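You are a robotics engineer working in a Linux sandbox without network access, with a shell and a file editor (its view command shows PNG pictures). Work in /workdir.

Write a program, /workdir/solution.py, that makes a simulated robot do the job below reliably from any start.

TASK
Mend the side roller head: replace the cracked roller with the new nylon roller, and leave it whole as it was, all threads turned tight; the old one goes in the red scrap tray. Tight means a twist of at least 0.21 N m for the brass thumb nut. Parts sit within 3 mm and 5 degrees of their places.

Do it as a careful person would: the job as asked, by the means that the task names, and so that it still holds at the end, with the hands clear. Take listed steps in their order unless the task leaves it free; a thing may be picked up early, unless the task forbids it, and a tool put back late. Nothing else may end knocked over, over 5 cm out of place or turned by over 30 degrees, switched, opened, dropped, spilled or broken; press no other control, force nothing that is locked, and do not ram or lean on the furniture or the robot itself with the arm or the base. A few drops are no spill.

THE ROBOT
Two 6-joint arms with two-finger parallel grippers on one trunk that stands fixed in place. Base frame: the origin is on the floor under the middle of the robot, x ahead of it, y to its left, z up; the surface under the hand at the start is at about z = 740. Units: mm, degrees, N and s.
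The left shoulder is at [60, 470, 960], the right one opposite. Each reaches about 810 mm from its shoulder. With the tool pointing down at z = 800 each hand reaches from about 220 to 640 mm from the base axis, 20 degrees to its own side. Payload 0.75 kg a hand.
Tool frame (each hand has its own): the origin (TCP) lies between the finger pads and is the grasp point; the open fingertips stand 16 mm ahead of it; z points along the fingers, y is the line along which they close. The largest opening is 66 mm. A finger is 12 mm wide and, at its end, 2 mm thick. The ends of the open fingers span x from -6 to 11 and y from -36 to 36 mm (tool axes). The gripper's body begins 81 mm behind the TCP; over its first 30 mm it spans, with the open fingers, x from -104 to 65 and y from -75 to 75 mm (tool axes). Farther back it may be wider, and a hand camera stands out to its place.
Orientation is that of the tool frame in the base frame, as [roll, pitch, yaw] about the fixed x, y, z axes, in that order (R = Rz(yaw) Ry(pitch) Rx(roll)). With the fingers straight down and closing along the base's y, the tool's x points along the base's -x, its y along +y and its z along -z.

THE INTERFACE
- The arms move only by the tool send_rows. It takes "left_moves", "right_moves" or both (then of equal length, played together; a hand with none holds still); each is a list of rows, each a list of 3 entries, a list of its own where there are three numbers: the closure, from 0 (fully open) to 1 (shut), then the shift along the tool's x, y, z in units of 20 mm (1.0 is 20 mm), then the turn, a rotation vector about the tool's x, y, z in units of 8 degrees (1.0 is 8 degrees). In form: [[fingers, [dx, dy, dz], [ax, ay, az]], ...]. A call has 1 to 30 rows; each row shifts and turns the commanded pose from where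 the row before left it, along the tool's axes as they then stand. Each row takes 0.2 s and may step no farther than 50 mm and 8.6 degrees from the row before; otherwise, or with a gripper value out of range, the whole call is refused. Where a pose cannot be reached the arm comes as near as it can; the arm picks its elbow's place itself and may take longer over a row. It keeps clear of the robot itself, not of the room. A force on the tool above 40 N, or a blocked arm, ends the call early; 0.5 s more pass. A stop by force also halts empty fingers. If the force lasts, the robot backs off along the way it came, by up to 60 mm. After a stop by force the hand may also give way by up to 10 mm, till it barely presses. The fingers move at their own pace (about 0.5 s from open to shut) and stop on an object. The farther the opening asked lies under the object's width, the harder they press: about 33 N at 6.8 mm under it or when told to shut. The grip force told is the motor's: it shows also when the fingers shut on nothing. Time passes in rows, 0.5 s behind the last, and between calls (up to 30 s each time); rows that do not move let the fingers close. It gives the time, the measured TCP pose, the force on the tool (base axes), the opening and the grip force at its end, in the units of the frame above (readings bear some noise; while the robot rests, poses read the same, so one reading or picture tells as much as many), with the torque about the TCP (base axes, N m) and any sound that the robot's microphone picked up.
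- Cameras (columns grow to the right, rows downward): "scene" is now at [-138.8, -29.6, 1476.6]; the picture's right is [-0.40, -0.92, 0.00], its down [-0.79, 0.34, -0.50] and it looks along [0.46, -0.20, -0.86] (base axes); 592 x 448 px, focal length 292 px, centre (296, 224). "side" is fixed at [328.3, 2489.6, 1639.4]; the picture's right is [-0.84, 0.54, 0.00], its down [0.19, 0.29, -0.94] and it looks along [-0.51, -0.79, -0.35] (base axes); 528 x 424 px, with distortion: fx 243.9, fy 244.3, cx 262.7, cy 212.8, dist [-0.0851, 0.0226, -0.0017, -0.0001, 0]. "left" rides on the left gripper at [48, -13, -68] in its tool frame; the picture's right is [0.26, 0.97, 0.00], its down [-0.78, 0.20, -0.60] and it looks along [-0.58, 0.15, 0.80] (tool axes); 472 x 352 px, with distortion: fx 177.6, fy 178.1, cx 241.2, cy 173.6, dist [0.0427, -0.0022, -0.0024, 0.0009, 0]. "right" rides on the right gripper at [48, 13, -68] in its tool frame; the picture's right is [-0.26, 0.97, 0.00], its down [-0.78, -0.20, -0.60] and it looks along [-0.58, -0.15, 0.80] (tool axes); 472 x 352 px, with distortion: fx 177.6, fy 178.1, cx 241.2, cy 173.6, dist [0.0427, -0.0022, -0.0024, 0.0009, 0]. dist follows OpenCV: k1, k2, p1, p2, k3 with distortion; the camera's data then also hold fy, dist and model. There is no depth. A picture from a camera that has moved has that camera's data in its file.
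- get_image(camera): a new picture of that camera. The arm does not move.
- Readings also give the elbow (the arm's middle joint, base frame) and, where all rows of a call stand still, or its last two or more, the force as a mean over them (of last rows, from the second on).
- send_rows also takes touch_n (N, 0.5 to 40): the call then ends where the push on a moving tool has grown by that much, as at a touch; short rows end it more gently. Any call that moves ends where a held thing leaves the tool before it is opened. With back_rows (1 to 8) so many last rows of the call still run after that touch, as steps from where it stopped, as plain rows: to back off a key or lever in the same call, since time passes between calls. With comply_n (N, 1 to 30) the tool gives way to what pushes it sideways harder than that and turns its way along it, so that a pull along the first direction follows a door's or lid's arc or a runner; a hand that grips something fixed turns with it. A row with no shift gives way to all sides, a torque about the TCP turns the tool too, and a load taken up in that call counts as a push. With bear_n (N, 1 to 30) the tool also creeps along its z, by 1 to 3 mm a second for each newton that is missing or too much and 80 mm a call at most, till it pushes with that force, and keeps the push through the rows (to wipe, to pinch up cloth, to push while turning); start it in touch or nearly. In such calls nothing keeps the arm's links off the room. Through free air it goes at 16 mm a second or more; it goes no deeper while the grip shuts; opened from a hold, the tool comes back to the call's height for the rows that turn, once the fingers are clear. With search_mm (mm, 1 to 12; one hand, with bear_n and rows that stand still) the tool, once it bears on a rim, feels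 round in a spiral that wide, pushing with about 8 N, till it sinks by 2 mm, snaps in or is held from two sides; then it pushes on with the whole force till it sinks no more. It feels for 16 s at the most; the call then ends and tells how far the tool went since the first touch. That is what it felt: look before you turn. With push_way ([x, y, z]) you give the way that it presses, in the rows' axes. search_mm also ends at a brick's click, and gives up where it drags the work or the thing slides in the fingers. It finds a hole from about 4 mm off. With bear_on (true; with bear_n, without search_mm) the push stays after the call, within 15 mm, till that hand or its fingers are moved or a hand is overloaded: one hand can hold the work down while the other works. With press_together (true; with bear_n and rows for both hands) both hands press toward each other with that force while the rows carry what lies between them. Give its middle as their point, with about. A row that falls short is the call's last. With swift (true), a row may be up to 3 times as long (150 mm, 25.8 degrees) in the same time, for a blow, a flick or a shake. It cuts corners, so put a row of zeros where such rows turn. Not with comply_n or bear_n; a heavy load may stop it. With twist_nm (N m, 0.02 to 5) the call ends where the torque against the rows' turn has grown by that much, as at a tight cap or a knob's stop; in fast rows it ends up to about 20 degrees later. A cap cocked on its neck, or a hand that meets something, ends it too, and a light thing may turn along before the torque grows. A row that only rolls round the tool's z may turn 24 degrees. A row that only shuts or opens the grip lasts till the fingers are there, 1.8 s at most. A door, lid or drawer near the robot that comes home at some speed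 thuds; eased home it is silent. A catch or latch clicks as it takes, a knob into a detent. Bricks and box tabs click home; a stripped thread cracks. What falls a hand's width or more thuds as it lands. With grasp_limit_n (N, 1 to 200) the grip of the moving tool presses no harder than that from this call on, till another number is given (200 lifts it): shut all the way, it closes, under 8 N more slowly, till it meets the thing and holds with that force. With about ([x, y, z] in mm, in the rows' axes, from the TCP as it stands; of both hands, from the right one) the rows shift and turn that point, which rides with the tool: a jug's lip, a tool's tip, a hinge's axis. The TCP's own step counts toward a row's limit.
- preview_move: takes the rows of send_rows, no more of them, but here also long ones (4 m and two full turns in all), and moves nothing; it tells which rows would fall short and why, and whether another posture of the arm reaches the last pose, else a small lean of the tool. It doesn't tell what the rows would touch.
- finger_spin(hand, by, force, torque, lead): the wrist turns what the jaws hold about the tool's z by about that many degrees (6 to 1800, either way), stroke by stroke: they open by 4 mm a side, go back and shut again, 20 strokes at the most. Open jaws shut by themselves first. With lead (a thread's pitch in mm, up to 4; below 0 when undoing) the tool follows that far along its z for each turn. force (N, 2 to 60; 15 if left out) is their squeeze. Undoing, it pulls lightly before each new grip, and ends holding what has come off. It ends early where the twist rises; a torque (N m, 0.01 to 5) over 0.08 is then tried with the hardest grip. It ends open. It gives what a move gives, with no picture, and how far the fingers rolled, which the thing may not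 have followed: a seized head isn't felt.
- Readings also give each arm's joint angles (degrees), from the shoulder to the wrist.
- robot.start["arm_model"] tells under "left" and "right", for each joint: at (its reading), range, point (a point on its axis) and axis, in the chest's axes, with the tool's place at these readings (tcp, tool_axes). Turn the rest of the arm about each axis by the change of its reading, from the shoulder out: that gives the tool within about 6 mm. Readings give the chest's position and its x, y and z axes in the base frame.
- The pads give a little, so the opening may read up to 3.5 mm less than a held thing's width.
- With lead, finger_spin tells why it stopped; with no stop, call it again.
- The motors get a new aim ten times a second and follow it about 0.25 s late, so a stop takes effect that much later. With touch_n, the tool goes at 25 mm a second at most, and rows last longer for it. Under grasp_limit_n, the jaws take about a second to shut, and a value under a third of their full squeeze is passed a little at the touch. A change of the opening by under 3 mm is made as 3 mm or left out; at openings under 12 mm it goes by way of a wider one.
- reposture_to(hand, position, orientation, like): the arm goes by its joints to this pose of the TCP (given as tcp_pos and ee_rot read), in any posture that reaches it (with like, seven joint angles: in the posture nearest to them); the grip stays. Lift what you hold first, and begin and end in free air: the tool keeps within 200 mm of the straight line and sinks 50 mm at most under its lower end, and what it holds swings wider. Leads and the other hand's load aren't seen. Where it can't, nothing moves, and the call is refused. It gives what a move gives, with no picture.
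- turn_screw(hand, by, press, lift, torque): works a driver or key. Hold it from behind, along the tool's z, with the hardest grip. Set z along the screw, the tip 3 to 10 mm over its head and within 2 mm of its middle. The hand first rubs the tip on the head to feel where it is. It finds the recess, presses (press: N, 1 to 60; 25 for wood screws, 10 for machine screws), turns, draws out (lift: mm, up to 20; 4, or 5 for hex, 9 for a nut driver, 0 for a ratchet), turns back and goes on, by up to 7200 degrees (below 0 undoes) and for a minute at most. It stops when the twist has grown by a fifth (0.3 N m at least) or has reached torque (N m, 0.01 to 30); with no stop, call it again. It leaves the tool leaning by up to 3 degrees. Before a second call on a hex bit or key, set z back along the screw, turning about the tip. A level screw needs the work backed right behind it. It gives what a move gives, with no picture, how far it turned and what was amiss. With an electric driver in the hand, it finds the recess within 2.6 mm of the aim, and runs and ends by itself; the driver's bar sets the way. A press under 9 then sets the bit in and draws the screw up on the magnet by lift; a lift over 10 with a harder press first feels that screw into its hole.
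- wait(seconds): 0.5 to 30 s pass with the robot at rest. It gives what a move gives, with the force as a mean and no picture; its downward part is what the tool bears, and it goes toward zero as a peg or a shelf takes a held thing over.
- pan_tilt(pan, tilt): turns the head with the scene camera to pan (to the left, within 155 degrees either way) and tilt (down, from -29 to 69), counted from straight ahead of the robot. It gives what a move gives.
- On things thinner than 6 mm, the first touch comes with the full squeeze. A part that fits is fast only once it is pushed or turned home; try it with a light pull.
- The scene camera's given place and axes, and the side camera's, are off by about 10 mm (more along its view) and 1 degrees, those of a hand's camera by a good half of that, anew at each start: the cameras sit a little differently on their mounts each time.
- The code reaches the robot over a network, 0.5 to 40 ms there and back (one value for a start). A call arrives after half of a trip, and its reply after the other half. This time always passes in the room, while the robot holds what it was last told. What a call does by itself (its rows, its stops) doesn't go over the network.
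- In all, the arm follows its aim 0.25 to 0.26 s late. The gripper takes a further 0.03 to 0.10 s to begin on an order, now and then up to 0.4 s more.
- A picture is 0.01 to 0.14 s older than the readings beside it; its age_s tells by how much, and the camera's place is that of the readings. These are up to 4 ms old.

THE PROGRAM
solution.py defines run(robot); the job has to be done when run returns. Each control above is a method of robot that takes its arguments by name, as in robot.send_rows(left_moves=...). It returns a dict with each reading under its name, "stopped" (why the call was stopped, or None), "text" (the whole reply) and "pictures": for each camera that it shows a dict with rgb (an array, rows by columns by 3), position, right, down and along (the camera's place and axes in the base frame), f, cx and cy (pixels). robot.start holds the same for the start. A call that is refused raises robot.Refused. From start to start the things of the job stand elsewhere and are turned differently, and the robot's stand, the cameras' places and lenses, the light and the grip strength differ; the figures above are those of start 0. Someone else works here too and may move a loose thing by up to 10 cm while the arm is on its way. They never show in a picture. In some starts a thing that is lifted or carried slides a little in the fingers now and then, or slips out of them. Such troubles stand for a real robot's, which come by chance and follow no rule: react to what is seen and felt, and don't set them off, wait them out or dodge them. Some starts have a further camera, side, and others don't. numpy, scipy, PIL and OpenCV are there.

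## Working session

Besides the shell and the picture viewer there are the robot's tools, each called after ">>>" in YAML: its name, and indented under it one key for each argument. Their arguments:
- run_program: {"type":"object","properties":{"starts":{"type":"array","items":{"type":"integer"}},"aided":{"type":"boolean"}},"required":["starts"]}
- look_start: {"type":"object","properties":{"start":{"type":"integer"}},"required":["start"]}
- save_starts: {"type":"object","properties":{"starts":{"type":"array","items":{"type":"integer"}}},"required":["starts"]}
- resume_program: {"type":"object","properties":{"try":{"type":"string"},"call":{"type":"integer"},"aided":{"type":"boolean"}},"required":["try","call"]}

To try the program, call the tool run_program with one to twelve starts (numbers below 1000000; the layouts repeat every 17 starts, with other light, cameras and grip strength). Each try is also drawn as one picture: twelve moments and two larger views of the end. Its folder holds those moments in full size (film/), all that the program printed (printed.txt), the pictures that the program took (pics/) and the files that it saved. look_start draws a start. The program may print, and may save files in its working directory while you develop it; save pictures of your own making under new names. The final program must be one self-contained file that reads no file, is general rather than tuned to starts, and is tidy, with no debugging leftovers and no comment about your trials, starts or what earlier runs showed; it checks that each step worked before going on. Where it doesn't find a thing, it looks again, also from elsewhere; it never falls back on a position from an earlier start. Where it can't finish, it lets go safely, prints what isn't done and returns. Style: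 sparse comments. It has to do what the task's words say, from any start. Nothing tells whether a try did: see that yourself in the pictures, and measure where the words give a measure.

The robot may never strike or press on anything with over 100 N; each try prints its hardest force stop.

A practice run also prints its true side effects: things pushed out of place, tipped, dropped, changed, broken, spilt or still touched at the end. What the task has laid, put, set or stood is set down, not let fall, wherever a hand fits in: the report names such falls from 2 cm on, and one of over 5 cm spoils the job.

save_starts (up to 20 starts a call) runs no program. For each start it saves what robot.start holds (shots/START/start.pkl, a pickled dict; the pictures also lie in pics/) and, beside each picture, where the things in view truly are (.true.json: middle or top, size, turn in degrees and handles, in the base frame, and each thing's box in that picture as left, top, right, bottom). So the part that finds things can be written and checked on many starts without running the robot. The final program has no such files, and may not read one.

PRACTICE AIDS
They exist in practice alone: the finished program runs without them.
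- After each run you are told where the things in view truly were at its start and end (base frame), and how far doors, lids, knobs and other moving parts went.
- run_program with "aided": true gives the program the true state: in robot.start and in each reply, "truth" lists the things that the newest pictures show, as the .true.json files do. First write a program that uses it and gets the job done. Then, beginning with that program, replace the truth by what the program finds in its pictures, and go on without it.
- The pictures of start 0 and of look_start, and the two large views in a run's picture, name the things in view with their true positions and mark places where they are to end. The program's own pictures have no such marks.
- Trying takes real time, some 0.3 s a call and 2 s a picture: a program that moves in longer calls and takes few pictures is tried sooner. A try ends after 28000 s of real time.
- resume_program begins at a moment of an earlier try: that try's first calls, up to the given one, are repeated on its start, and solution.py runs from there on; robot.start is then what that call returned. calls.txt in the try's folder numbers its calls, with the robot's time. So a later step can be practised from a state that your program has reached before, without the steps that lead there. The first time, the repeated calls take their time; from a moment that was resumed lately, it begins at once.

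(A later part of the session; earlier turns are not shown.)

```bash
cd /workdir && cat src/c_arm.py
```

```text
# ---------------------------------------------------------------- arms

JOINTS = [0, 1, 3, 4, 5, 6]
FRICTION = np.array([.08, .5, .2, .1, .1, .1])
OFFSETS = (1.2, 1.5, 2.5, 3, 3, 2)
WOBBLE = (.7, .7, .7, .2, .2, .15)
SPAN = 594.
PLAY = spread(*np.ones(6), *np.zeros(12))
STILL = np.zeros(6)


def pointing(lean):
    """The tool's turn in an upright frame: down, with its back leaning toward that frame's x."""
    return frame(rot([0, lean, 0]) @ rot([180, 0, 0]))


def lean_in(held):
    """The tool's lean in the frame of a part that has this pose in the tool."""
    return np.degrees(np.arctan2(-held[0, 2], -held[2, 2]))


class Arm:
    """One arm. Poses that go in and out are those of the true tool, in the head's frame."""

    def __init__(self, robot, side):
        self.robot, self.side = robot, side
        start, model = robot.start, robot.start['arm_model'][side]
        self.chest = from_axes(start['chest axes'], start['chest position'])
        self.axes = unit(np.array(model['axis'])[JOINTS])
        self.points, self.zero, self.limits = (np.array(model[k])[JOINTS] for k in ('point', 'at', 'range'))
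        self.tool = from_axes(model['tool_axes'], model['tcp'])
        self.closure, self.lag = 0., np.zeros(6)
        self.load = self.held = self.pinch = None
        self.head, self.errors = shift(z=BENCH_Z), np.zeros(12)
        self.cov = spread(*OFFSETS, *WOBBLE, 1e-3, 1e-3, 3, .3, .3, 1e-3)
        self.note(start)
        self.seen_at = self.q
        self.given = self.mount = inv(self.kinematics(self.q)[0]) @ View(start['pictures'][side], 0).read

    def note(self, reply):
        self.reply, side = reply, self.side
        r, p, y = reply[side + '_ee_rot']
        read = frame(rot([0, 0, y]) @ rot([0, p, 0]) @ rot([r, 0, 0]), reply[side + '_tcp_pos'])
        self.q = self.solve(read, np.array(reply[side + '_joint angles'])[JOINTS])
        self.width = reply[side + '_width']

    def kinematics(self, q):
        T, axes, points = self.chest, [], []
        for axis, point, angle in zip(self.axes, self.points, q - self.zero):
            axes.append(T[:3, :3] @ axis)
            points.append(apply(T, point))
            T = T @ turn_about(point, axis * angle)
        T, axes = T @ self.tool, np.array(axes)
        return T, np.vstack([np.radians(np.cross(axes, T[:3, 3] - points)).T, axes.T])

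    def solve(self, goal, q):
        for _ in range(30):
            T, J = self.kinematics(q)
            d = gap(T, goal)
            if abs(d).max() < .005:
                break
            step = np.linalg.solve(J.T @ J + 1e-4 * np.eye(6), J.T @ d)
            q = q + step / max(1, abs(step).max() / 15)
        return q

    def pose(self, q=None, errors=None):
        errors = self.errors if errors is None else errors
        return inv(self.head) @ nudge(self.kinematics((self.q if q is None else q) + errors[:6])[0], errors[6:])

    def joints(self, pose, near):
        q = self.solve(nudge(self.head @ pose, -self.errors[6:]), near + self.errors[:6]) - self.errors[:6]
        inside = (q > self.limits[:, 0]).all() and (q < self.limits[:, 1]).all()
        if not inside or abs(gap(self.pose(q), pose)).max() > .5:
            raise Failed(f'the {self.side} arm does not reach {pose[:3, 3].round()}')
        return q

    def shoulder(self):
        return apply(inv(self.head) @ self.chest, self.points[1])

    def stretch(self, pose):
        wrist = apply(inv(self.tool), self.points[4])
        return np.linalg.norm(apply(pose, wrist) - self.shoulder())

    def suits(self, pose):
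        """Whether the arm takes the pose with its elbow and wrist well bent."""
        if not 265 < self.stretch(pose) <= SPAN:
            return False
        try:
            q = self.joints(pose, self.zero * [1, 1, 1, 0, 1, 0])
        except Failed:
            return False
        return abs(q[3]) < 95 and 25 < q[4] < 118 and abs(q[5]) < 160

    def within_reach(self, pose):
        """The pose, shifted toward the shoulder or away from it as far as the arm's length demands."""
        step = 3 * unit((self.shoulder() - pose[:3, 3])[:2])
        for _ in range(150):
            stretch = self.stretch(pose)
            if 255 < stretch < SPAN - 5:
                break
            pose = shift(*step * np.sign(stretch - 400)) @ pose
        return pose

    def facing(self, point):
        """An upright frame at the point whose x axis points to the shoulder."""
        return shift(*point) @ yawed(bearing(self.shoulder() - point))

    def vantage(self, point, distance, lean=20):
        return self.within_reach(self.facing(point) @ pointing(lean) @ shift(z=-distance))

    def lean_for(self, part, pose, height):
        """The least lean with which the arm holds the part at that height over the pose."""
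        above = shift(z=height - pose[2, 3]) @ pose
        return next((lean for lean in range(46) if self.stretch(above @ part.grasp(lean)) <= SPAN), 90)

    # ---- seeing

    def look(self):
        view = View(self.robot.get_image(camera=self.side)['pictures'][self.side], self.width)
        view.q = self.q = self.solve(view.read @ inv(self.given), self.q)
        view.hide_fingers(self.mount)
        return view

    def camera(self, view, errors=None):
        return self.pose(view.q, errors) @ self.mount

    def expect(self, view):
        """Let the local part of the error model fade; give the head's pose in the camera and its slopes."""
        keep = np.exp(-np.linalg.norm((view.q - self.seen_at) / (12, 12, 20, 30, 30, 80)))
        fade = np.r_[np.ones(6), np.full(6, keep), np.ones(6)]
        self.errors, self.cov, self.seen_at = self.errors * fade[:12], self.cov * np.outer(fade, fade), view.q
        self.cov[6:12, 6:12] += spread(*WOBBLE) * (1 - keep ** 2 * .9)
        camera = self.camera(view)
        A = [untwist(camera @ inv(self.camera(view, self.errors + d))) * 100 for d in np.eye(12) / 100]
        return inv(camera), np.c_[np.array(A).T, np.eye(6)]

    def learn(self, x, cov, A):
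        """Take in that the head shows twisted by x from where it was expected, with covariance cov."""
        S = A @ self.cov @ A.T
        gain = self.cov @ A.T @ np.linalg.inv(S)
        step = gain @ x
        self.errors, self.head = self.errors + step[:12], self.head @ twist(step[12:])
        self.cov = self.cov - gain @ (S - cov) @ gain.T

    def anchor(self, view, T):
        """Take the head to stand where this picture has it, at pose T in the camera."""
        found = upright(self.camera(view) @ T)
        self.head = self.head @ shift(z=-found[2, 3]) @ found
        self.cov[12:, 12:] += spread(40, 40, 0, 0, 0, 10)
        expected, A = self.expect(view)
        self.learn(untwist(inv(expected) @ T), spread(2, 2, 3, .7, .7, .5), A)

    # ---- moving

    def rows(self, rows, **options):
        """Send rows of (shift, turn) in the tool's axes. True if the move was stopped early."""
        moves = [[self.closure, (np.array(d[:3]) / 20).tolist(), (np.array(d[3:]) / 8).tolist()] for d in rows]
        for i in range(0, len(moves), 30):
            self.note(self.robot.send_rows(**{self.side + '_moves': moves[i:i + 30]}, **options))
            stopped = ''.join(str(why or '') for key, why in self.reply.items() if key.startswith('stopped'))
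            if stopped:
                self.lag = np.zeros(6)
            if 'left the tool' in stopped or self.load and self.width < self.pinch - 7:
                raise Failed(f'a part has slipped in the {self.side} hand')
            if stopped:
                return True
        return False

    def steps(self, aims):
        """The rows that lead from the first set of joint angles through the others."""
        poses, rows = [self.kinematics(q)[0] for q in aims], []
        for before, after in zip(poses, poses[1:]):
            d = untwist(inv(before) @ after)
            n = int(max(np.linalg.norm(d[:3]) / 49, np.linalg.norm(d[3:]) / 8.5)) + 1
            rows += [np.r_[d[:3] @ rot(d[3:] * i / n), d[3:]] / n for i in range(n)]
        return rows

    def follow(self, poses, lead=5, origin=None, first=(), **options):
        """Run through the poses, one a row, leading each joint by its friction. True if stopped early.

        With an origin the rows count from there and take no notice of the readings."""
        q, lag = self.q if origin is None else self.joints(origin, self.q), self.lag
        aims = [q + lag]
        for pose in poses:
            before, q = q, self.joints(pose, q)
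            lag = np.clip(lag + (q - before) * lead, -FRICTION, FRICTION)
            aims.append(q + lag)
        if self.rows(list(first) + self.steps(aims), **options):
            return True
        behind = aims[-1] - self.q
        behind[1] += (behind[2] - lag[2]) / 2
        stuck = (abs(aims[-1] - aims[0]) < 3 * FRICTION) & (origin is None)
        self.lag = np.where(stuck, np.clip(behind, -FRICTION, FRICTION), lag)
        return False

    def split(self, pose):
        """Position, lean and roll of a pose. The roll counts from where the wrist is in the middle of its range."""
        lean = unit(np.cross(pose[:3, 2], UP)) * tilt(pose @ pointing(0))
        ahead = bearing(self.shoulder() - pose[:3, 3]) % 360
        return np.r_[pose[:3, 3], lean[:2], ahead + wrapped(bearing(rot(-lean) @ pose[:3, 0]) - ahead)]

    def between(self, start, goal, step):
        """Poses in even steps from the start to the goal, both included."""
        a, b = self.split(start), self.split(goal)
        n = int(max(np.linalg.norm((b - a)[:3]) / step, np.linalg.norm((b - a)[3:]) / 7)) + 1
        return [frame(rot([*c[3:5], 0]), c[:3]) @ yawed(c[5]) @ pointing(0) for c in np.linspace(a, b, n + 1)]

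    def go(self, *goals, step=25., **options):
        """Move through the goals; the hand leans a little for one that lies just too far. True if stopped early."""
        poses = [self.pose()]
        for goal in goals:
            while SPAN + 8 < self.stretch(goal) < SPAN + 35:
                goal = turn_about(apply(goal, [0, 0, 10]), self.facing(goal[:3, 3])[:3, 1] / 2) @ goal
            poses += self.between(poses[-1], goal, step)[1:]
        return self.follow(poses[1:], **options)

    def tip(self):
        return self.held if self.load else shift(z=16)

    def fine_rates(self, q):
        """Elbow and wrist rates for a unit shift of the tip along x, y and z and a unit turn about the vertical."""
        here = self.pose(q) @ self.tip()
        J = np.array([gap(here, self.pose(q + d) @ self.tip()) * 100 for d in np.eye(6)[2:] / 100]).T
        return np.vstack([np.zeros((2, 4)), np.linalg.inv(J[[0, 1, 2, 5]])])

    def above(self, goal, height):
        """The pose from which a glide ends at the goal with the tool as it should stand."""
        q = self.joints(goal, self.q)
        for _ in range(4):
            q = q + self.fine_rates(q)[:, 2] * height / 4
        return self.pose(q)

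    def miss(self, goal):
        return gap(self.pose() @ self.tip(), goal @ self.tip())[[0, 1, 2, 5]]

    def trim(self, way):
        """Shift the tip a little along x, y and z and turn it about the vertical. True if stopped early.

        Waist and shoulder stick the most, so they keep still: the elbow lowers the hand, the wrist aims it."""
        step = self.fine_rates(self.q) @ way
        return self.rows(self.steps([self.q + self.lag + step * share for share in (0, .4, 1)]))

    def glide(self, goal, short=0.):
        """Come down to the goal, or to so much above it. False if something is in the way."""
        for _ in range(16):
            x, y, z, yaw = self.miss(goal)
            if (-z < short + 1.2 or self.trim([.7 * x, .7 * y, np.clip(z + short, -5, -2), .7 * yaw])
                    or self.reply[self.side + '_ft_force'][2] > 14):
                break
        return -self.miss(goal)[2] < short + 3

    def grip(self, width):
        self.closure = float(np.clip(1 - width / 66, 0, 1))
        self.rows([STILL] * 2)
        return self.width

    def take_on(self, part, held):
        """Count the part as the load. The jaws have centred it and set it square."""
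        self.load, self.held = part, shift(held[0, 3], 0, held[2, 3]) @ inv(pointing(lean_in(held)))
        self.pinch, part.on_head = self.width, False

    def pinches(self):
        return self.width > 66 * (1 - self.closure) + 4

    def holds(self, part):
        return part.width - 6 < self.width < 2 * part.shape.hi[1] + 5

    def twist_felt(self):
        return -self.kinematics(self.q)[0][:3, 2] @ self.reply[self.side + '_moment']
```

```bash
cd /workdir && cat src/b_see.py
```

```text
# ---------------------------------------------------------------- pictures

def finger_edges(width):
    """The straight edges of both fingers in the tool frame: [finger, edge, end, xyz]."""
    inner, outer = np.array([-1.65, -.07, 16]), np.array([8.05, 1.99, 16])
    a, b = np.array([-.372, .103, -1]), np.array([.197, .433, -1])
    edges = np.array([(inner + 45 * a, inner + 1.5 * a), ((-.2, -.06, 16), (6.6, 0, 16)),
                      (outer + 1.5 * b, outer + 22 * b)]) + [0, width / 2, 0]
    return np.array([edges * [1, -1, 1], edges])


class View:
    def __init__(self, picture, width):
        self.rgb, self.width = picture['rgb'], width
        self.read = from_axes([picture[k] for k in ('right', 'down', 'along')], picture['position'])
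        self.focal = np.array([picture['f'], picture.get('fy', picture['f'])])
        self.centre = np.array([picture['cx'], picture['cy']])
        self.lens = np.array(picture.get('dist', np.zeros(5)), float)
        self.image = cv2.GaussianBlur(self.rgb.astype(np.float32), (0, 0), .7)
        soft = cv2.GaussianBlur(self.image, (0, 0), 1.2)
        self.gx, self.gy = cv2.Sobel(soft, -1, 1, 0) / 8, cv2.Sobel(soft, -1, 0, 1) / 8
        self.size = np.array(self.rgb.shape[1::-1])
        self.hidden = np.zeros(self.rgb.shape[:2], bool)

    def distort(self, x):
        k1, k2, p1, p2, k3 = self.lens
        a, b = x[..., 0], x[..., 1]
        r2 = np.minimum(a * a + b * b, 6)
        g = 1 + r2 * (k1 + r2 * (k2 + r2 * k3))
        return np.stack([a * g + 2 * p1 * a * b + p2 * (r2 + 2 * a * a),
                         b * g + 2 * p2 * a * b + p1 * (r2 + 2 * b * b)], -1)

    def pixels(self, points):
        return self.distort(points[..., :2] / np.maximum(points[..., 2:], 1e-3)) * self.focal + self.centre

    def rays(self, uv):
        x = goal = (np.asarray(uv, float) - self.centre) / self.focal
        for _ in range(8):
            x = x + goal - self.distort(x)
        return unit(np.concatenate([x, np.ones_like(x[..., :1])], -1))

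    def colours(self, uv):
        return np.stack([map_coordinates(self.image[..., c], [uv[..., 1], uv[..., 0]], order=1, mode='nearest')
                         for c in range(3)], -1)

    def index(self, uv):
        u = np.clip(np.round(uv), 0, self.size - 1).astype(int)
        return u[..., 1], u[..., 0]

    def inside(self, uv):
        return ((uv > 3) & (uv < self.size - 4)).all(-1)

    def shows(self, uv):
        return self.inside(uv) & ~self.hidden[self.index(uv)]

    def hide_fingers(self, mount):
        mask = np.zeros(self.hidden.shape, np.uint8)
        t = np.linspace(0, 1, 20)[:, None]
        for side, ((a1, a0), _, (b0, b1)) in zip((-1, 1), finger_edges(self.width)):
            rim = np.vstack([b0 + (2.6 - 2.675 * t) * (b1 - b0), a0 + (1.735 * t - .035) * (a1 - a0)])
            uv = self.pixels(apply(inv(mount), rim))
            far = [uv[-1] + 3 * (uv[-1] - uv[-6]), [uv[0, 0] + side * 900, 1500], uv[0] + 8 * (uv[0] - uv[6])]
            cv2.fillPoly(mask, [np.clip(np.vstack([uv, far]), -5000, 5000).round().astype(np.int32)], 1)
        self.hidden = cv2.dilate(mask, np.ones((7, 7), np.uint8)) > 0

    def hide_edges(self, uv):
        mask = np.zeros(self.hidden.shape, np.uint8)
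        mask[self.index(uv)] = 1
        self.hidden |= cv2.dilate(mask, np.ones((5, 5), np.uint8)) > 0

    def edges_near(self, uv, normals, reach):
        """Offset along each normal to the likeliest edge, and that edge's strength."""
        s = np.arange(-reach - 1.5, reach + 1.51, .5)
        line = self.colours(uv[:, None] + s[:, None] * normals[:, None])
        d, s = np.linalg.norm(line[:, 2:] - line[:, :-2], axis=2), s[2:-2]
        peaks = (d[:, 1:-1] >= d[:, :-2]) & (d[:, 1:-1] > d[:, 2:])
        score = np.where(peaks, np.sqrt(d[:, 1:-1]) * np.exp(-.5 * (s / reach) ** 2), 0)
        i, j = np.arange(len(uv)), score.argmax(1)
        a, b, c = d[i, j], d[i, j + 1], d[i, j + 2]
        fine = .25 * np.clip((a - c) / np.minimum(a - 2 * b + c, -1e-6), -1, 1)
        return s[j] + fine, np.where(peaks.any(1), b, 0)

    def best_slide(self, uv, normals, reach):
        """The shift of an outline, in pixels, that lays it best on the picture's edges, and how well."""
        steps = np.arange(-reach, reach + 1, 2)
        slides = np.stack(np.meshgrid(steps, steps), -1).reshape(-1, 2)
        keep = slice(None, None, 1 + len(uv) // 150)
        at, nx, ny = self.index(uv[keep] + slides[:, None]), normals[keep, :1], normals[keep, 1:]
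        gx, gy = self.gx[at], self.gy[at]
        across, along = np.linalg.norm(gx * nx + gy * ny, axis=2), np.linalg.norm(gx * ny - gy * nx, axis=2)
        score = (np.clip(across - along, 0, 5) * ~self.hidden[at]).mean(1)
        return slides[score.argmax()], score.max()

    def on_plane(self, T, uv, z):
        """Where the pixels' rays meet the height z of a frame whose pose in the camera is T."""
        eye, rays = inv(T)[:3, 3], self.rays(uv) @ T[:3, :3]
        return eye + rays * (z - eye[2]) / np.minimum(rays[..., 2:], -1e-3)

    def blobs(self, test, least):
        """The pixels of each patch whose colour passes the test, largest first."""
        mask = test(*self.image.transpose(2, 0, 1) + 5) & ~self.hidden
        n, labels, stats, _ = cv2.connectedComponentsWithStats(mask.astype(np.uint8))
        large = sorted((i for i in range(1, n) if stats[i, 4] >= least), key=lambda i: -stats[i, 4])
        return [np.argwhere(labels == i)[:, ::-1] for i in large]

    @cached_property
    def specks(self):
        """The middles of the small spots that are darker than a whole ring around them."""
        light, found = self.image.mean(2) + 10, False
        for r in (3, 5, 8, 13):
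            ring = cv2.circle(np.zeros((2 * r + 1, 2 * r + 1), np.uint8), (r, r), r, 1)
            found = found | (cv2.blur(light, (r // 4 * 2 + 1,) * 2) < .88 * cv2.erode(light, ring))
        return cv2.connectedComponentsWithStats((found & ~self.hidden).astype(np.uint8))[3][1:]

    def holes_seen(self, T, covers):
        """For each hole of the bar, at pose T, that is in plain view: whether it shows as a speck."""
        points = apply(T, [(x, 0, BAR.hi[2] * (inv(T)[2, 3] > 0)) for x in POSTS])
        plain = (points[:, 2] > 20) & (abs(unit(points) @ T[:3, 2]) > .3) & self.shows(self.pixels(points))
        points = points[plain & ~covered(points, covers)]
        near = np.linalg.norm(self.pixels(points)[:, None] - self.specks, axis=2).min(1, initial=99)
        return near < 1.5 + 3 * self.focal[0] / points[:, 2]


def silhouette(T, bodies):
    """Points and tangents, in the camera, of the edges that bodies (shape, pose) in frame T show."""
    placed = [(shape, T @ pose) for shape, pose in bodies]
    lines = [(shape.outline(inv(pose)[:3, 3]), pose) for shape, pose in placed]
    edges = np.vstack([np.c_[apply(pose, p), t @ pose[:3, :3].T] for (p, t), pose in lines])
    return edges[~covered(edges[:, :3], placed)]


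def outline(view, T, bodies, covers=()):
    """The bodies' edge points that the picture shows, with their pixels and normals.

    Covers (shape, pose in the camera) only hide."""
    edges = silhouette(T, bodies)
    points = edges[:, :3]
    keep = (points[:, 2] > .45 * np.linalg.norm(points, axis=1)) & view.shows(view.pixels(points))
    points, tangents = np.hsplit(edges[keep & ~covered(points, covers)], 2)
    uv = view.pixels(points)
    t = unit(view.pixels(points + .05 * tangents) - uv)
    return apply(inv(T), points), uv, np.c_[-t[:, 1], t[:, 0]]


def covered(points, placed):
    far, hidden = np.linalg.norm(points, axis=1), np.zeros(len(points), bool)
    for shape, pose in placed:
        hidden |= shape.hit(inv(pose)[:3, 3], unit(points) @ pose[:3, :3], .3) < far - .3
    return hidden


def slopes(view, T, points, normals):
    """How far each edge point moves along its normal for a unit twist of its frame."""
    uv = view.pixels(apply(T, points))
    return np.stack([((view.pixels(apply(T @ twist(d), points)) - uv) * normals).sum(1) * 100
                     for d in np.eye(6) / 100], 1)


class Fit:
    """A pose fitted to a picture's edges, from a guess T whose own twist has covariance cov."""

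    def __init__(self, view, T, cov, bodies, covers=(), slide=0, reaches=(6, 4, 3, 2, 2)):
        self.x, self.T, self.cov, self.quality, self.count = np.zeros(6), T, cov, 0., 0
        self.uv = self.agrees = None
        prior = np.linalg.inv(cov)
        for reach in ((0,) if slide else ()) + reaches:
            points, uv, normals = outline(view, self.T, bodies, covers)
            if len(uv) < 25:
                self.quality = 0.
                return
            if reach:
                offset, strength = view.edges_near(uv, normals, reach)
            else:
                offset, strength = normals @ view.best_slide(uv, normals, slide)[0], np.full(len(uv), 15.)
            J, step, scale = slopes(view, self.T, points, normals), np.zeros(6), reach or 6
            for n in range(8):
                miss = (offset - J @ step) / (scale / (4 if n > 1 else 2)) if reach else 0
                weight = np.clip(strength / 15, 0, 1) / (1 + miss ** 2) ** 2 / (scale / 2) ** 2
                info = J.T @ (J * weight[:, None]) + prior
                step = np.linalg.solve(info, J.T @ (weight * offset) - prior @ self.x)
            self.T = self.T @ twist(step)
            self.x = untwist(inv(T) @ self.T)
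        self.cov, self.count = np.linalg.inv(info), len(uv)
        self.uv, self.agrees = uv, (abs(offset - J @ step) < .8) & (strength > 5)
        self.quality, self.evidence = self.agrees.mean(), (self.agrees * np.minimum(strength, 60) - 5).sum()
        self.surprise = np.sqrt(self.x @ prior @ self.x)


def find_mount(views, given):
    """The camera's true pose in the tool frame, from the dark fingers at several openings."""
    t = np.linspace(0, 1, 25)[:, None, None, None]

    def edge_points(view, mount):
        edges = finger_edges(view.width)
        points = edges[:, :, 0] + t * (edges[:, :, 1] - edges[:, :, 0])
        uv = view.pixels(apply(inv(mount), points))
        d = unit(uv[-1] - uv[0]) * [[[1]], [[-1]]]
        normals = np.broadcast_to(np.stack([-d[..., 1], d[..., 0]], -1), uv.shape)
        keep = view.inside(uv)
        keep[np.arange(25) % 4 > 0, :, 1] = False
        return points[keep], uv[keep], normals[keep]

    grid = np.mgrid[-12:12.1:1.2, -12:12.1:1.2, -18:22:2.5].reshape(3, -1).T
    score = 0
    for view in views:
        points, _, normals = edge_points(view, given)
        uv = view.pixels(apply(inv(given), points) - grid[:, None])
        light = np.log(view.image.mean(2) + 15)
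        score += np.clip(light[view.index(uv + 3 * normals)] - light[view.index(uv - 3 * normals)], 0, .5).mean(1)
    mount = given @ frame(p=grid[score.argmax()])
    for reach in (6, 4, 3, 2, 2):
        J, offset, strength = [], [], []
        for view in views:
            points, uv, normals = edge_points(view, mount)
            o, s = view.edges_near(uv, normals, reach)
            at = uv + o[:, None] * normals
            outward = view.colours(at + 1.5 * normals).sum(1) > view.colours(at - 1.5 * normals).sum(1)
            J.append(slopes(view, inv(mount), points, normals))
            offset.append(o)
            strength.append(s * outward)
        J, offset, strength, step = np.vstack(J), np.concatenate(offset), np.concatenate(strength), np.zeros(6)
        for _ in range(10):
            weight = np.clip(strength / 25, 0, 1) / (1 + ((offset - J @ step) / (reach / 4)) ** 2) ** 2
            step = np.linalg.solve(J.T @ (J * weight[:, None]) + .05 * np.eye(6), J.T @ (weight * offset))
        mount = inv(twist(step)) @ mount
    return twist([0, .15, 0, 0, -.25, .12]) @ mount, np.mean((abs(offset - J @ step) < .5) & (strength > 5))


def tints(view, uv):
    """The colours inside an outline, against the picture's cast and the brightness around the outline."""
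    hull = cv2.convexHull(uv.astype(np.float32))[:, 0]
    centre = (hull.max(0) + hull.min(0)) / 2
    cast = np.median(view.image[~view.hidden], 0) + 5
    around = np.median(view.colours(hull + 7 * unit(hull - centre))) + 5
    inside = np.vstack([centre + share * (hull - centre) for share in (.55, .7, .85)])
    return (view.colours(inside) + 5) / (cast / cast.mean() * around)


def distinct(shape, scored):
    """The best of the scored poses, one for each place."""
    best = []
    for _, pose in sorted(scored, key=lambda entry: -entry[0]):
        if all(np.linalg.norm(middle(shape, pose - other)) > 15 for other in best):
            best.append(pose)
    return best


def sweep(view, T, shape, nodes, covers):
    """The likeliest poses of a shape: its outline is slid over the picture around each of the nodes."""
    found = []
    for node in nodes:
        point = middle(shape, node)
        seen = apply(T, point)
        if seen[2] < .5 * np.linalg.norm(seen) or not view.shows(view.pixels(seen)):
            continue
        bodies = [(shape, shift())]
        _, uv, normals = outline(view, T @ node, bodies, covers)
        if len(uv) > .4 * len(silhouette(T @ node, bodies)):
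            slide, score = view.best_slide(uv, normals, int(30 * view.focal[0] / seen[2]) + 1)
            found.append((score, shift(*view.on_plane(T, view.pixels(seen) + slide, point[2]) - point) @ node))
    return distinct(shape, found)[:16]
```

```bash
cd /workdir && cat src/a_geo.py; cat mk.sh mks.sh; cat dev/f.sh; cat dev/t.sh; cat tmp/lib2.py; ls dev runs | head -120
```

```text
"""Replace the cracked roller of the side roller head.

Units are mm and degrees. Places are kept in the head's frame: its origin lies on the bench under
the middle post, y runs along the row of posts, z points up. The arms read their own pose only
roughly, so each one keeps a model of its errors and corrects it from its hand camera.
"""
from functools import cached_property
from itertools import combinations, product

import cv2
import numpy as np
from scipy.ndimage import map_coordinates

UP = np.array([0., 0., 1.])
BENCH_Z = 740.


class Failed(Exception):
    """A step has not worked."""


# ---------------------------------------------------------------- geometry

def rot(v):
    return cv2.Rodrigues(np.radians(np.array(v, float)))[0]


def rotvec(R):
    s = np.array([R[2, 1] - R[1, 2], R[0, 2] - R[2, 0], R[1, 0] - R[0, 1]]) / 2
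    angle = np.arctan2(np.linalg.norm(s), (np.trace(R) - 1) / 2)
    return np.degrees(angle * unit(s) if angle < 3.1 else cv2.Rodrigues(R)[0].ravel())


def frame(R=np.eye(3), p=(0, 0, 0)):
    T = np.eye(4)
    T[:3, :3], T[:3, 3] = R, p
    return T


def shift(x=0., y=0., z=0.):
    return frame(p=(x, y, z))


def yawed(angle):
    return frame(rot([0, 0, angle]))


def bearing(v):
    return np.degrees(np.arctan2(v[1], v[0]))


def wrapped(angle, period=360):
    return (angle + period / 2) % period - period / 2


def apart(A, B):
    return np.hypot(*(A - B)[:2, 3])


def upright(T):
    return shift(*T[:3, 3]) @ yawed(bearing(T[:, 0]))


def inv(T):
    return frame(T[:3, :3].T, -T[:3, :3].T @ T[:3, 3])


def apply(T, points):
    return np.asarray(points, float) @ T[:3, :3].T + T[:3, 3]


def unit(v):
    return v / np.maximum(np.linalg.norm(v, axis=-1, keepdims=True), 1e-12)


def twist(x):
    return frame(rot(x[3:]), x[:3])


def untwist(T):
    return np.r_[T[:3, 3], rotvec(T[:3, :3])]


def turn_about(point, v):
    R = rot(v)
    return frame(R, point - R @ point)


def gap(A, B):
    """Shift and turn from pose A to pose B, in the axes that both are given in."""
    return np.r_[B[:3, 3] - A[:3, 3], rotvec(B[:3, :3] @ A[:3, :3].T)]


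def nudge(T, d):
    return frame(rot(d[3:]) @ T[:3, :3], T[:3, 3] + d[:3])


def from_axes(axes, p):
    U, _, V = np.linalg.svd(np.array(axes, float).T)
    return frame(U @ V, p)


def tilt(T):
    return np.degrees(np.arccos(np.clip(T[2, 2], -1, 1)))


def spread(*sigmas):
    return np.diag(np.square(np.array(sigmas, float)))


# ---------------------------------------------------------------- shapes

def circle(r, z):
    a = np.linspace(0, 2 * np.pi, int(np.clip(np.pi * r, 20, 72)), endpoint=False)
    return np.c_[r * np.cos(a), r * np.sin(a), z + 0 * a], np.c_[-np.sin(a), np.cos(a), 0 * a]


class Box:
    def __init__(self, lo, hi, holes=()):
        self.lo, self.hi, self.holes = np.array(lo, float), np.array(hi, float), holes
        self.profile = np.array([(hi[0], lo[2]), (hi[0], hi[2])], float)

    def outline(self, eye):
        """Points and tangents of the edges that face the eye."""
        points, tangents = [], []
        for x, r in self.holes:
            p, t = circle(r, self.hi[2] * (eye[2] > 0))
            points.append(p + [x, 0, 0])
            tangents.append(t)
        for a in range(3):
            b, c = (a + 1) % 3, (a + 2) % 3
            n = max(1, int((self.hi[a] - self.lo[a]) / 3))
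            for pb, sb in ((self.lo[b], -1), (self.hi[b], 1)):
                for pc, sc in ((self.lo[c], -1), (self.hi[c], 1)):
                    if (eye[b] - pb) * sb > 0 or (eye[c] - pc) * sc > 0:
                        p = np.empty((n, 3))
                        p[:, a] = self.lo[a] + (np.arange(n) + .5) / n * (self.hi[a] - self.lo[a])
                        p[:, b], p[:, c] = pb, pc
                        points.append(p)
                        tangents.append(np.tile(np.eye(3)[a], (n, 1)))
        return np.vstack(points), np.vstack(tangents)

    def hit(self, eye, rays, shrink):
        """Distance at which each ray enters the shape."""
        rays = np.where(abs(rays) < 1e-9, 1e-9, rays)
        a, b = (self.lo + shrink - eye) / rays, (self.hi - shrink - eye) / rays
        near, far = np.minimum(a, b).max(1), np.maximum(a, b).min(1)
        return np.where((near < far) & (near > 0), near, np.inf)

    def distance(self, points):
        return np.linalg.norm(points - np.clip(points, self.lo, self.hi), axis=1)


class Lathe:
    """A turned shape: its profile of (r, z) from the foot up, and the circles that show as edges."""

    def __init__(self, profile, circles):
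        self.profile, self.circles = np.array(profile, float), circles
        r, height = self.profile.max(0)
        self.lo, self.hi = np.array([-r, -r, 0]), np.array([r, r, height])
        self.bands = [(a, b) for a, b in zip(self.profile, self.profile[1:]) if b[1] > a[1]]

    def outline(self, eye):
        parts = [circle(r, z) for r, z in self.circles]
        for (a, b), (c, d) in zip([(np.zeros(2), self.profile[0])] + self.bands, self.bands):
            if np.allclose(b, c) and tuple(b) not in self.circles:
                p, t = circle(*b)
                out = unit(p * [1, 1, 0])
                faces = [((out * e[1] - UP * e[0]) * (eye - p)).sum(1) > 0 for e in (b - a, d - c)]
                parts.append((p[faces[0] != faces[1]], t[faces[0] != faces[1]]))
        far, way = np.hypot(eye[0], eye[1]), np.arctan2(eye[1], eye[0])
        for a, b in self.bands:
            e = unit(b - a)
            cos = (e[1] * a[0] - e[0] * (a[1] - eye[2])) / (e[1] * far + 1e-9)
            if abs(cos) < 1:
                n = max(1, int(np.linalg.norm(b - a) / 2))
                r, z = (a + (np.arange(n)[:, None] + .5) / n * (b - a)).T
                for angle in (way + np.arccos(cos), way - np.arccos(cos)):
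                    out = np.array([np.cos(angle), np.sin(angle), 0])
                    parts.append((r[:, None] * out + z[:, None] * UP, np.tile(e[0] * out + e[1] * UP, (n, 1))))
        return np.vstack([p for p, _ in parts]), np.vstack([t for _, t in parts])

    def hit(self, eye, rays, shrink):
        best = np.full(len(rays), np.inf)
        dz = np.where(abs(rays[:, 2]) < 1e-6, 1e-6, rays[:, 2])
        for a, b in self.bands:
            k = (b[0] - a[0]) / (b[1] - a[1])
            r = a[0] - shrink + k * (eye[2] - a[1])
            ends = [(z - eye[2]) / dz for z in (a[1] + shrink * (k == 0), b[1] - shrink * (k == 0))]
            t0, t1 = np.minimum(*ends), np.maximum(*ends)
            A = rays[:, 0] ** 2 + rays[:, 1] ** 2 - (k * dz) ** 2 + 1e-12
            B = rays[:, :2] @ eye[:2] - r * k * dz
            C = eye[:2] @ eye[:2] - r * r
            root = (-B - np.sqrt(np.maximum(B * B - A * C, 0))) / A
            through_wall = np.where((B * B > A * C) & (root >= t0) & (root <= t1), root, np.inf)
            t = np.where(A * t0 * t0 + 2 * B * t0 + C < 0, t0, through_wall)
            best = np.minimum(best, np.where(t > 0, t, np.inf))
        return best

    def distance(self, points):
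        out = np.hypot(points[:, 0], points[:, 1]) - self.hi[0]
        return np.hypot(np.maximum(out, 0), points[:, 2] - np.clip(points[:, 2], 0, self.hi[2]))


def lying(shape, angle):
    """The pose of a shape tipped over by the angle: its middle above the origin, its lowest point at z = 0."""
    R = rot([0, angle, 0])
    return frame(R, [-R[0, 2] * shape.hi[2] / 2, 0, (shape.profile @ [abs(R[2, 0]), -R[2, 2]]).max()])


def middle(shape, pose):
    return apply(pose, (shape.lo + shape.hi) / 2)


def clearance(points, bodies):
    return min(shape.distance(apply(inv(pose), points)).min() for shape, pose in bodies)


POSTS = {-85: 119, 0: 105, 85: 119}
BASE = Box((-42, -130, 0), (42, 130, 16))
BAR = Box((-110, -14, 0), (110, 14, 12), [(x, 4.6) for x in POSTS])
NUT = Lathe([(7, 0), (7, 5), (14.6, 5), (14.6, 16)], [(4.3, 0), (14.6, 5), (14.6, 16), (4.3, 16)])
STEEL = Lathe([(19.2, 0), (19.2, 16), (22.9, 16), (22.9, 28)], [(8, 0), (19.2, 0), (22.9, 16), (22.9, 28), (8, 28)])
NYLON = Lathe([(28, 0), (28, 12), (26.9, 15), (24.4, 20), (21.8, 25), (20.6, 30), (20, 35), (19.6, 40)],
              [(8, 0), (28, 0), (19.6, 40), (8, 40)])
AXLES = [(Lathe([(14, 16), (14, 24), (7.5, 24), (7.5, 91.5), (6, 93), (4, 93), (4, top - 1.6), (2.8, top - .4)],
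                [(14, 24), (2.8, top - .4)]), shift(0, y)) for y, top in POSTS.items()]
#!/bin/bash
# mk.sh "run prefixes to resume from" [until]
cd /workdir; cat src/*.py dev/harness.py dev/patch.py dev/trace.py > solution.py
echo "FROM,STEP,CALL0,UNTIL='$1',0,0,${2:-12}" >> solution.py
python -m pyflakes solution.py 2>/dev/null | head; python -c "import ast;ast.parse(open('solution.py').read())"
#!/bin/bash
# mks.sh "run prefixes to resume from" plan [0: stop after one]
cd /workdir; cat src/*.py dev/harness.py dev/patch.py dev/trace.py dev/stress.py > solution.py
echo "FROM,STEP,CALL0,UNTIL,PLAN='$1',0,0,${3:-12},'$2'" >> solution.py
python -c "import ast;ast.parse(open('solution.py').read())"
f () 
{ 
    dev/t.sh $1 $2 $3 ${4:-150} | grep -vE "observe|checkpoint|NOTE|lower|let_go|close_in|clasp|glide" | sed -E 's/ (part|head) q[0-9].*//; s/ F\[.*//; s/steel roller/steel/; s/new nylon roller/new/'
}
#!/bin/bash
# t.sh run from to [width]: trace lines between two calls
awk -v a=$2 -v b=$3 '/^\[/{n=substr($1,2)+0} n>=a&&n<=b' runs/$1/out.txt | sed -E "s/ r=[0-9]+\]/]/; s/the force on the tool changed by as much as was asked[^}]*/touch/; s/; the commanded pose[^}]*//; s/ +/ /g; s/\[ /[/g; s/ \]/]/g" | cut -c1-${4:-200}
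import sys,pickle,types,time,glob,copy
exec(''.join(open(f).read() for f in sorted(glob.glob('/workdir/src/*.py'))))
np.set_printoptions(precision=2,suppress=True,linewidth=200)
sys.path.insert(0,'/workdir/dev')
from sheet import sheet
def load_job(run,i):
    class U(pickle.Unpickler):
        def persistent_load(s,k): return globals()[k]
    return patch_job(U(open(f'/workdir/runs/{run}/job{i}.pkl','rb')).load())
_L={}
exec(open('/workdir/dev/patch.py').read())
def log(run):
    if run not in _L: _L[run]=pickle.load(open(f'/workdir/runs/{run}/log.pkl','rb'))
    return _L[run]
def view_at(run,n,job):
    L=log(run); name,k,r=L[n]; assert name=='get_image'
    arm=getattr(job,k['camera']); arm.note(next(L[j][2] for j in range(n,-1,-1) if 'left_tcp_pos' in L[j][2]))
    arm.robot=types.SimpleNamespace(get_image=lambda camera:r)
    return arm,arm.look()
def draw(view,uv=None,agrees=None,scale=3,box=None):
    img=cv2.resize(view.rgb,None,fx=scale,fy=scale,interpolation=cv2.INTER_CUBIC)
    if uv is not None:
        for i,(u,v) in enumerate(uv): cv2.circle(img,(int(round((u+.5)*scale-.5)),int(round((v+.5)*scale-.5))),1,(0,255,0) if agrees is None or agrees[i] else (255,0,0),-1)
    if box is not None: img=img[box[1]*scale:box[3]*scale,box[0]*scale:box[2]*scale]
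    return np.ascontiguousarray(img)
import json
def pic_view(run,n,job,width=66):
    f=glob.glob(f'/workdir/runs/{run}/pics/{n:03d}_*.png')[0]; side=f.split('_')[-1][:-4]
    p=json.load(open(f[:-3]+'json')); p['rgb']=cv2.imread(f)[...,::-1].copy()
    arm=getattr(job,side); arm.width=width; arm.robot=types.SimpleNamespace(get_image=lambda camera:{'pictures':{side:p}})
    return arm
dev:
base0.py
common.py
e1.py
e2.py
e3.py
e4.py
e5.py
e6.py
e7.py
e8.py
ed.py
f.sh
geo.py
harness.py
lift.py
patch.py
probe.py
ps.py
sheet.py
slips.py
st.sh
stress.py
sum.py
t.sh
trace.py
vs.py
x1.py

runs:
002_start0
003_start0
003_start1
003_start12
003_start13
003_start14
003_start8
004_start0
005_start0
006_start0
007_start0
008_start0
009_start0
010_start0
011_start0
012_start0
013_start0
014_start0
015_start2
015_start5
015_start6
015_start9
016_start5
016_start6
017_start5
018_start0
019_start0
020_start0
021_start1
021_start2
021_start5
021_start6
021_start7
021_start9
022_start6
023_start1
024_start6
025_start0
025_start10
025_start11
025_start16
025_start3
025_start4
025_start7
025_start8
026_start1
026_start10
026_start12
026_start13
026_start14
026_start15
026_start16
026_start18
026_start20
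026_start3
026_start5
026_start7
027_start14
028_start5
029_start3
030_start14
031_start5
032_start3
033_start10
034_start10
035_start1
035_start10
035_start12
035_start14
035_start16
035_start19
035_start2
035_start21
035_start22
035_start3
035_start5
035_start7
036_start3
037_start23
037_start24
037_start25
037_start26
037_start27
037_start28
037_start29
037_start30
037_start31
037_start32
037_start33
037_start36
```

```bash
cd /workdir && . dev/f.sh; ls runs | tail -20; f 060_start69 340 400 220 | head -70
```

```text
058_start66
058_start67
059_start126
059_start127
059_start128
059_start129
059_start130
059_start131
059_start132
059_start133
059_start134
059_start135
059_start136
059_start137
060_start68
060_start69
060_start70
060_start73
060_start75
060_start80
[345 t=664] set_down R [-140. -120. 16.] -> True tcp[-143.3 -123.8 59.8] w49.2
[347 t=666] spot R right thumb nut [-140.4 -120.3 17.3] fit_any_way -> True [-141.1 -120.9 18.2] tilt180 TRUE [-92. 219. 6.]t0 [-138. -120. 7.]t180
[347 t=666] any_grip right thumb nut -> (R (50 -39 0)) 
[350 t=672] spot R right thumb nut [-141.1 -120.9 18.2] fit_part -> True [-141. -120.5 18.3] tilt180 TRUE [-92. 219. 6.]t0 [-138. -120. 7.]t180
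[355 t=678] pick_up R right thumb nut (50 -39 0) -> True tcp[-142.5 -116.1 41.7] w29.1 load[-141.7 -121.5 41.8] tilt[27.1 -177.5]
[358 t=688] set_down R [-113. 272.6 16.3] RAISED Failed the right arm does not reach [-114. 275. 32.]
[358 t=688] make_handy R right thumb nut RAISED Failed the right arm does not reach [-114. 275. 32.]
[358 t=688] FAILED TRY: the right arm does not reach [-114. 275. 32.]
[362 t=697] set_down R [-113. 272.6 16.2] RAISED Failed the right arm does not reach [-112. 274. 29.]
[362 t=697] free_hand RAISED Failed the right arm does not reach [-112. 274. 29.]
[366 t=706] set_down R [-113. 272.6 16.1] RAISED Failed the right arm does not reach [-112. 274. 28.]
[366 t=706] free_hand RAISED Failed the right arm does not reach [-112. 274. 28.]
[370 t=715] set_down R [-113. 272.6 16.2] RAISED Failed the right arm does not reach [-113. 274. 29.]
[370 t=715] free_hand RAISED Failed the right arm does not reach [-113. 274. 29.]
[374 t=723] set_down R [-113. 272.6 16.1] RAISED Failed the right arm does not reach [-112. 274. 26.]
[374 t=723] free_hand RAISED Failed the right arm does not reach [-112. 274. 26.]
[374 t=723] RESULT LOST right thumb nut 54 the right arm does not reach [-112. 274. 26.]
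[378 t=731] set_down R [-113. 272.6 16.2] RAISED Failed the right arm does not reach [-112. 273. 29.]
[378 t=731] free_hand RAISED Failed the right arm does not reach [-112. 273. 29.]
```

```bash
cd /workdir && cat dev/stress.py; cat dev/harness.py; cat dev/patch.py; cat dev/ed.py
```

```text
# ================= drop test (practice only) =================
def drop(job,arm,part,goal,rng):
    def go(*goals,**k):
        poses=[arm.pose()]
        for g in goals: poses+=arm.between(poses[-1],g,25)[1:]
        cut=int(rng.integers(1,max(len(poses)-1,2))); axis=unit(rng.normal(size=3)*[1,part.shape is not BAR,0])*rng.uniform(0,32 if part.shape is BAR else 28)
        P=poses[:cut+3]; q=arm.q; aims=[q]
        for i,p in enumerate(P[1:],1):
            try: q=arm.joints(p@frame(rot(axis*np.clip((i-cut+4)/4,0,1))),q)
            except Failed: pass
            aims.append(q)
        rows=arm.steps(aims); n=len(arm.steps(aims[:cut+1]))
        moves=[[arm.closure if i<n else 0.,(d[:3]/20).tolist(),(d[3:]/8).tolist()] for i,d in enumerate(rows)]+[[0.,[0,0,0],[0,0,0]]]*2
        for i in range(0,len(moves),30): arm.note(ROBOT.send_rows(**{arm.side+'_moves':moves[i:i+30]}))
        arm.closure=0.; say('DROPPED',part.name,'from',short(P[cut]@arm.held),'tilt',axis.round())
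        raise Failed('test drop')
    arm.go=go
    try: job.travel(arm,goal)
    finally: del arm.go
def stress(robot):
    job,broken=pick_checkpoint(robot) if FROM and robot.start['time_s']>0 else (Job(robot),False)
    if STEP==0: save(job,0); job.attempt(loud(job,job.survey,0))
    rng=np.random.default_rng()
    for i,(name,step,part) in enumerate(job.steps()[:5],1):
        if i>=STEP: save(job,i); say('=====',name); job.attempt(loud(job,step,i),part)
    lost=set(); todo=[{'b':job.bar,'s':job.steel,'n':job.new,'r':job.nuts[0],'l':job.nuts[1]}[c] for c in PLAN]
    for i,part in enumerate(todo,20):
        if i<STEP or part in lost: continue
        arm=job.nearer(part,part.seat); n0=[ROBOT.n]; first=[1]
        def step(part):
            if first and broken: first.pop(); raise Failed('resumed')
            if first:
                job.take(arm,part); first.pop(); n0[0]=ROBOT.n
                drop(job,arm,part,arm.within_reach(shift(z=30+part.rim-part.seat[2,3])@job.turned(arm,part,part.seat)@inv(arm.held)),rng)
            job.lay_ready(part)
        save(job,i)
        try: job.attempt(loud(job,step,i),part); say('RESULT ok',part.name,ROBOT.n-n0[0])
        except Failed as e:
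            say('RESULT LOST',part.name,ROBOT.n-n0[0],e); lost.add(part)
            try: job.free_hand()
            except Failed: return
        broken=False
        if UNTIL==0: break
    say('ALL DONE')
def run(robot): wrap(robot,stress)


# ================= development harness =================
import sys, time, pickle, traceback
np.set_printoptions(precision=2, suppress=True, linewidth=220)
LOG = []
T0 = time.time()


class Proxy:
    def __init__(s, robot):
        s._r = robot; s.start = robot.start; s.Refused = robot.Refused; s.n = 0; s.t = robot.start.get('time_s', 0); s.truth = None
        LOG.append(('start', {}, robot.start))

    def __getattr__(s, name):
        def f(**k):
            r = getattr(s._r, name)(**k); s.n += 1; s.t = r.get('time_s', s.t); s.truth = r.get('truth') or s.truth
            LOG.append((name, k, r)); return r
        return f


def dump(view, name, uv=None, agrees=None, scale=2):
    img = cv2.resize(view.rgb, None, fx=scale, fy=scale, interpolation=cv2.INTER_CUBIC)
    if uv is not None:
        for i, (u, v) in enumerate(uv):
            ok = agrees is None or agrees[i]
            cv2.circle(img, (int(round((u + .5) * scale - .5)), int(round((v + .5) * scale - .5))), 1, (0, 255, 0) if ok else (255, 0, 0), -1)
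    cv2.imwrite(name + '.jpg', img[..., ::-1])


def say(*a):
    print(f'[{ROBOT.n} t={ROBOT.t:.0f} r={time.time() - T0:.0f}]', *a, flush=True)


def wrap(robot, body):
    global ROBOT
    ROBOT = Proxy(robot); old = sys.stdout; sys.stdout = open('out.txt', 'w')
    try:
        body(ROBOT)
    except Exception:
        traceback.print_exc(file=sys.stdout); print(traceback.format_exc()[-300:], file=old)
    finally:
        sys.stdout.flush(); sys.stdout = old
        pickle.dump(LOG, open('log.pkl', 'wb'))
def patch_job(job):
    for p in job.parts + job.nylons + job.steels + job.nuts + [job.bar] + ([job.new] if hasattr(job, 'new') else []):
        ref = thumb_nut('', 85) if p.shape is NUT else tie_bar() if p.shape is BAR else steel_roller(0) if p.shape is STEEL else nylon_roller(0)
        for k in ('belt', 'side', 'opening', 'tips', 'width'): setattr(p, k, getattr(ref, k))
        p.__dict__.setdefault('misses', [])
    for p in job.steels: p.looks = dark
    job.bar.__class__ = Bar
    for a in job.arms: a.__dict__.setdefault('pinch', a.width)
    if hasattr(job, 'new') and job.new not in job.parts: job.parts.append(job.new)
    return job
def sub(path, old, new):
    s=open(path).read(); assert s.count(old)==1, (path, old[:60], s.count(old)); open(path,'w').write(s.replace(old,new))
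def between(path, a, b, new):
    s=open(path).read(); i=s.index(a); j=s.index(b,i); open(path,'w').write(s[:i]+new+s[j:])
G='/workdir/src/a_geo.py'; S='/workdir/src/b_see.py'; A='/workdir/src/c_arm.py'; J='/workdir/src/d_job.py'; T='/workdir/dev/trace.py'
```

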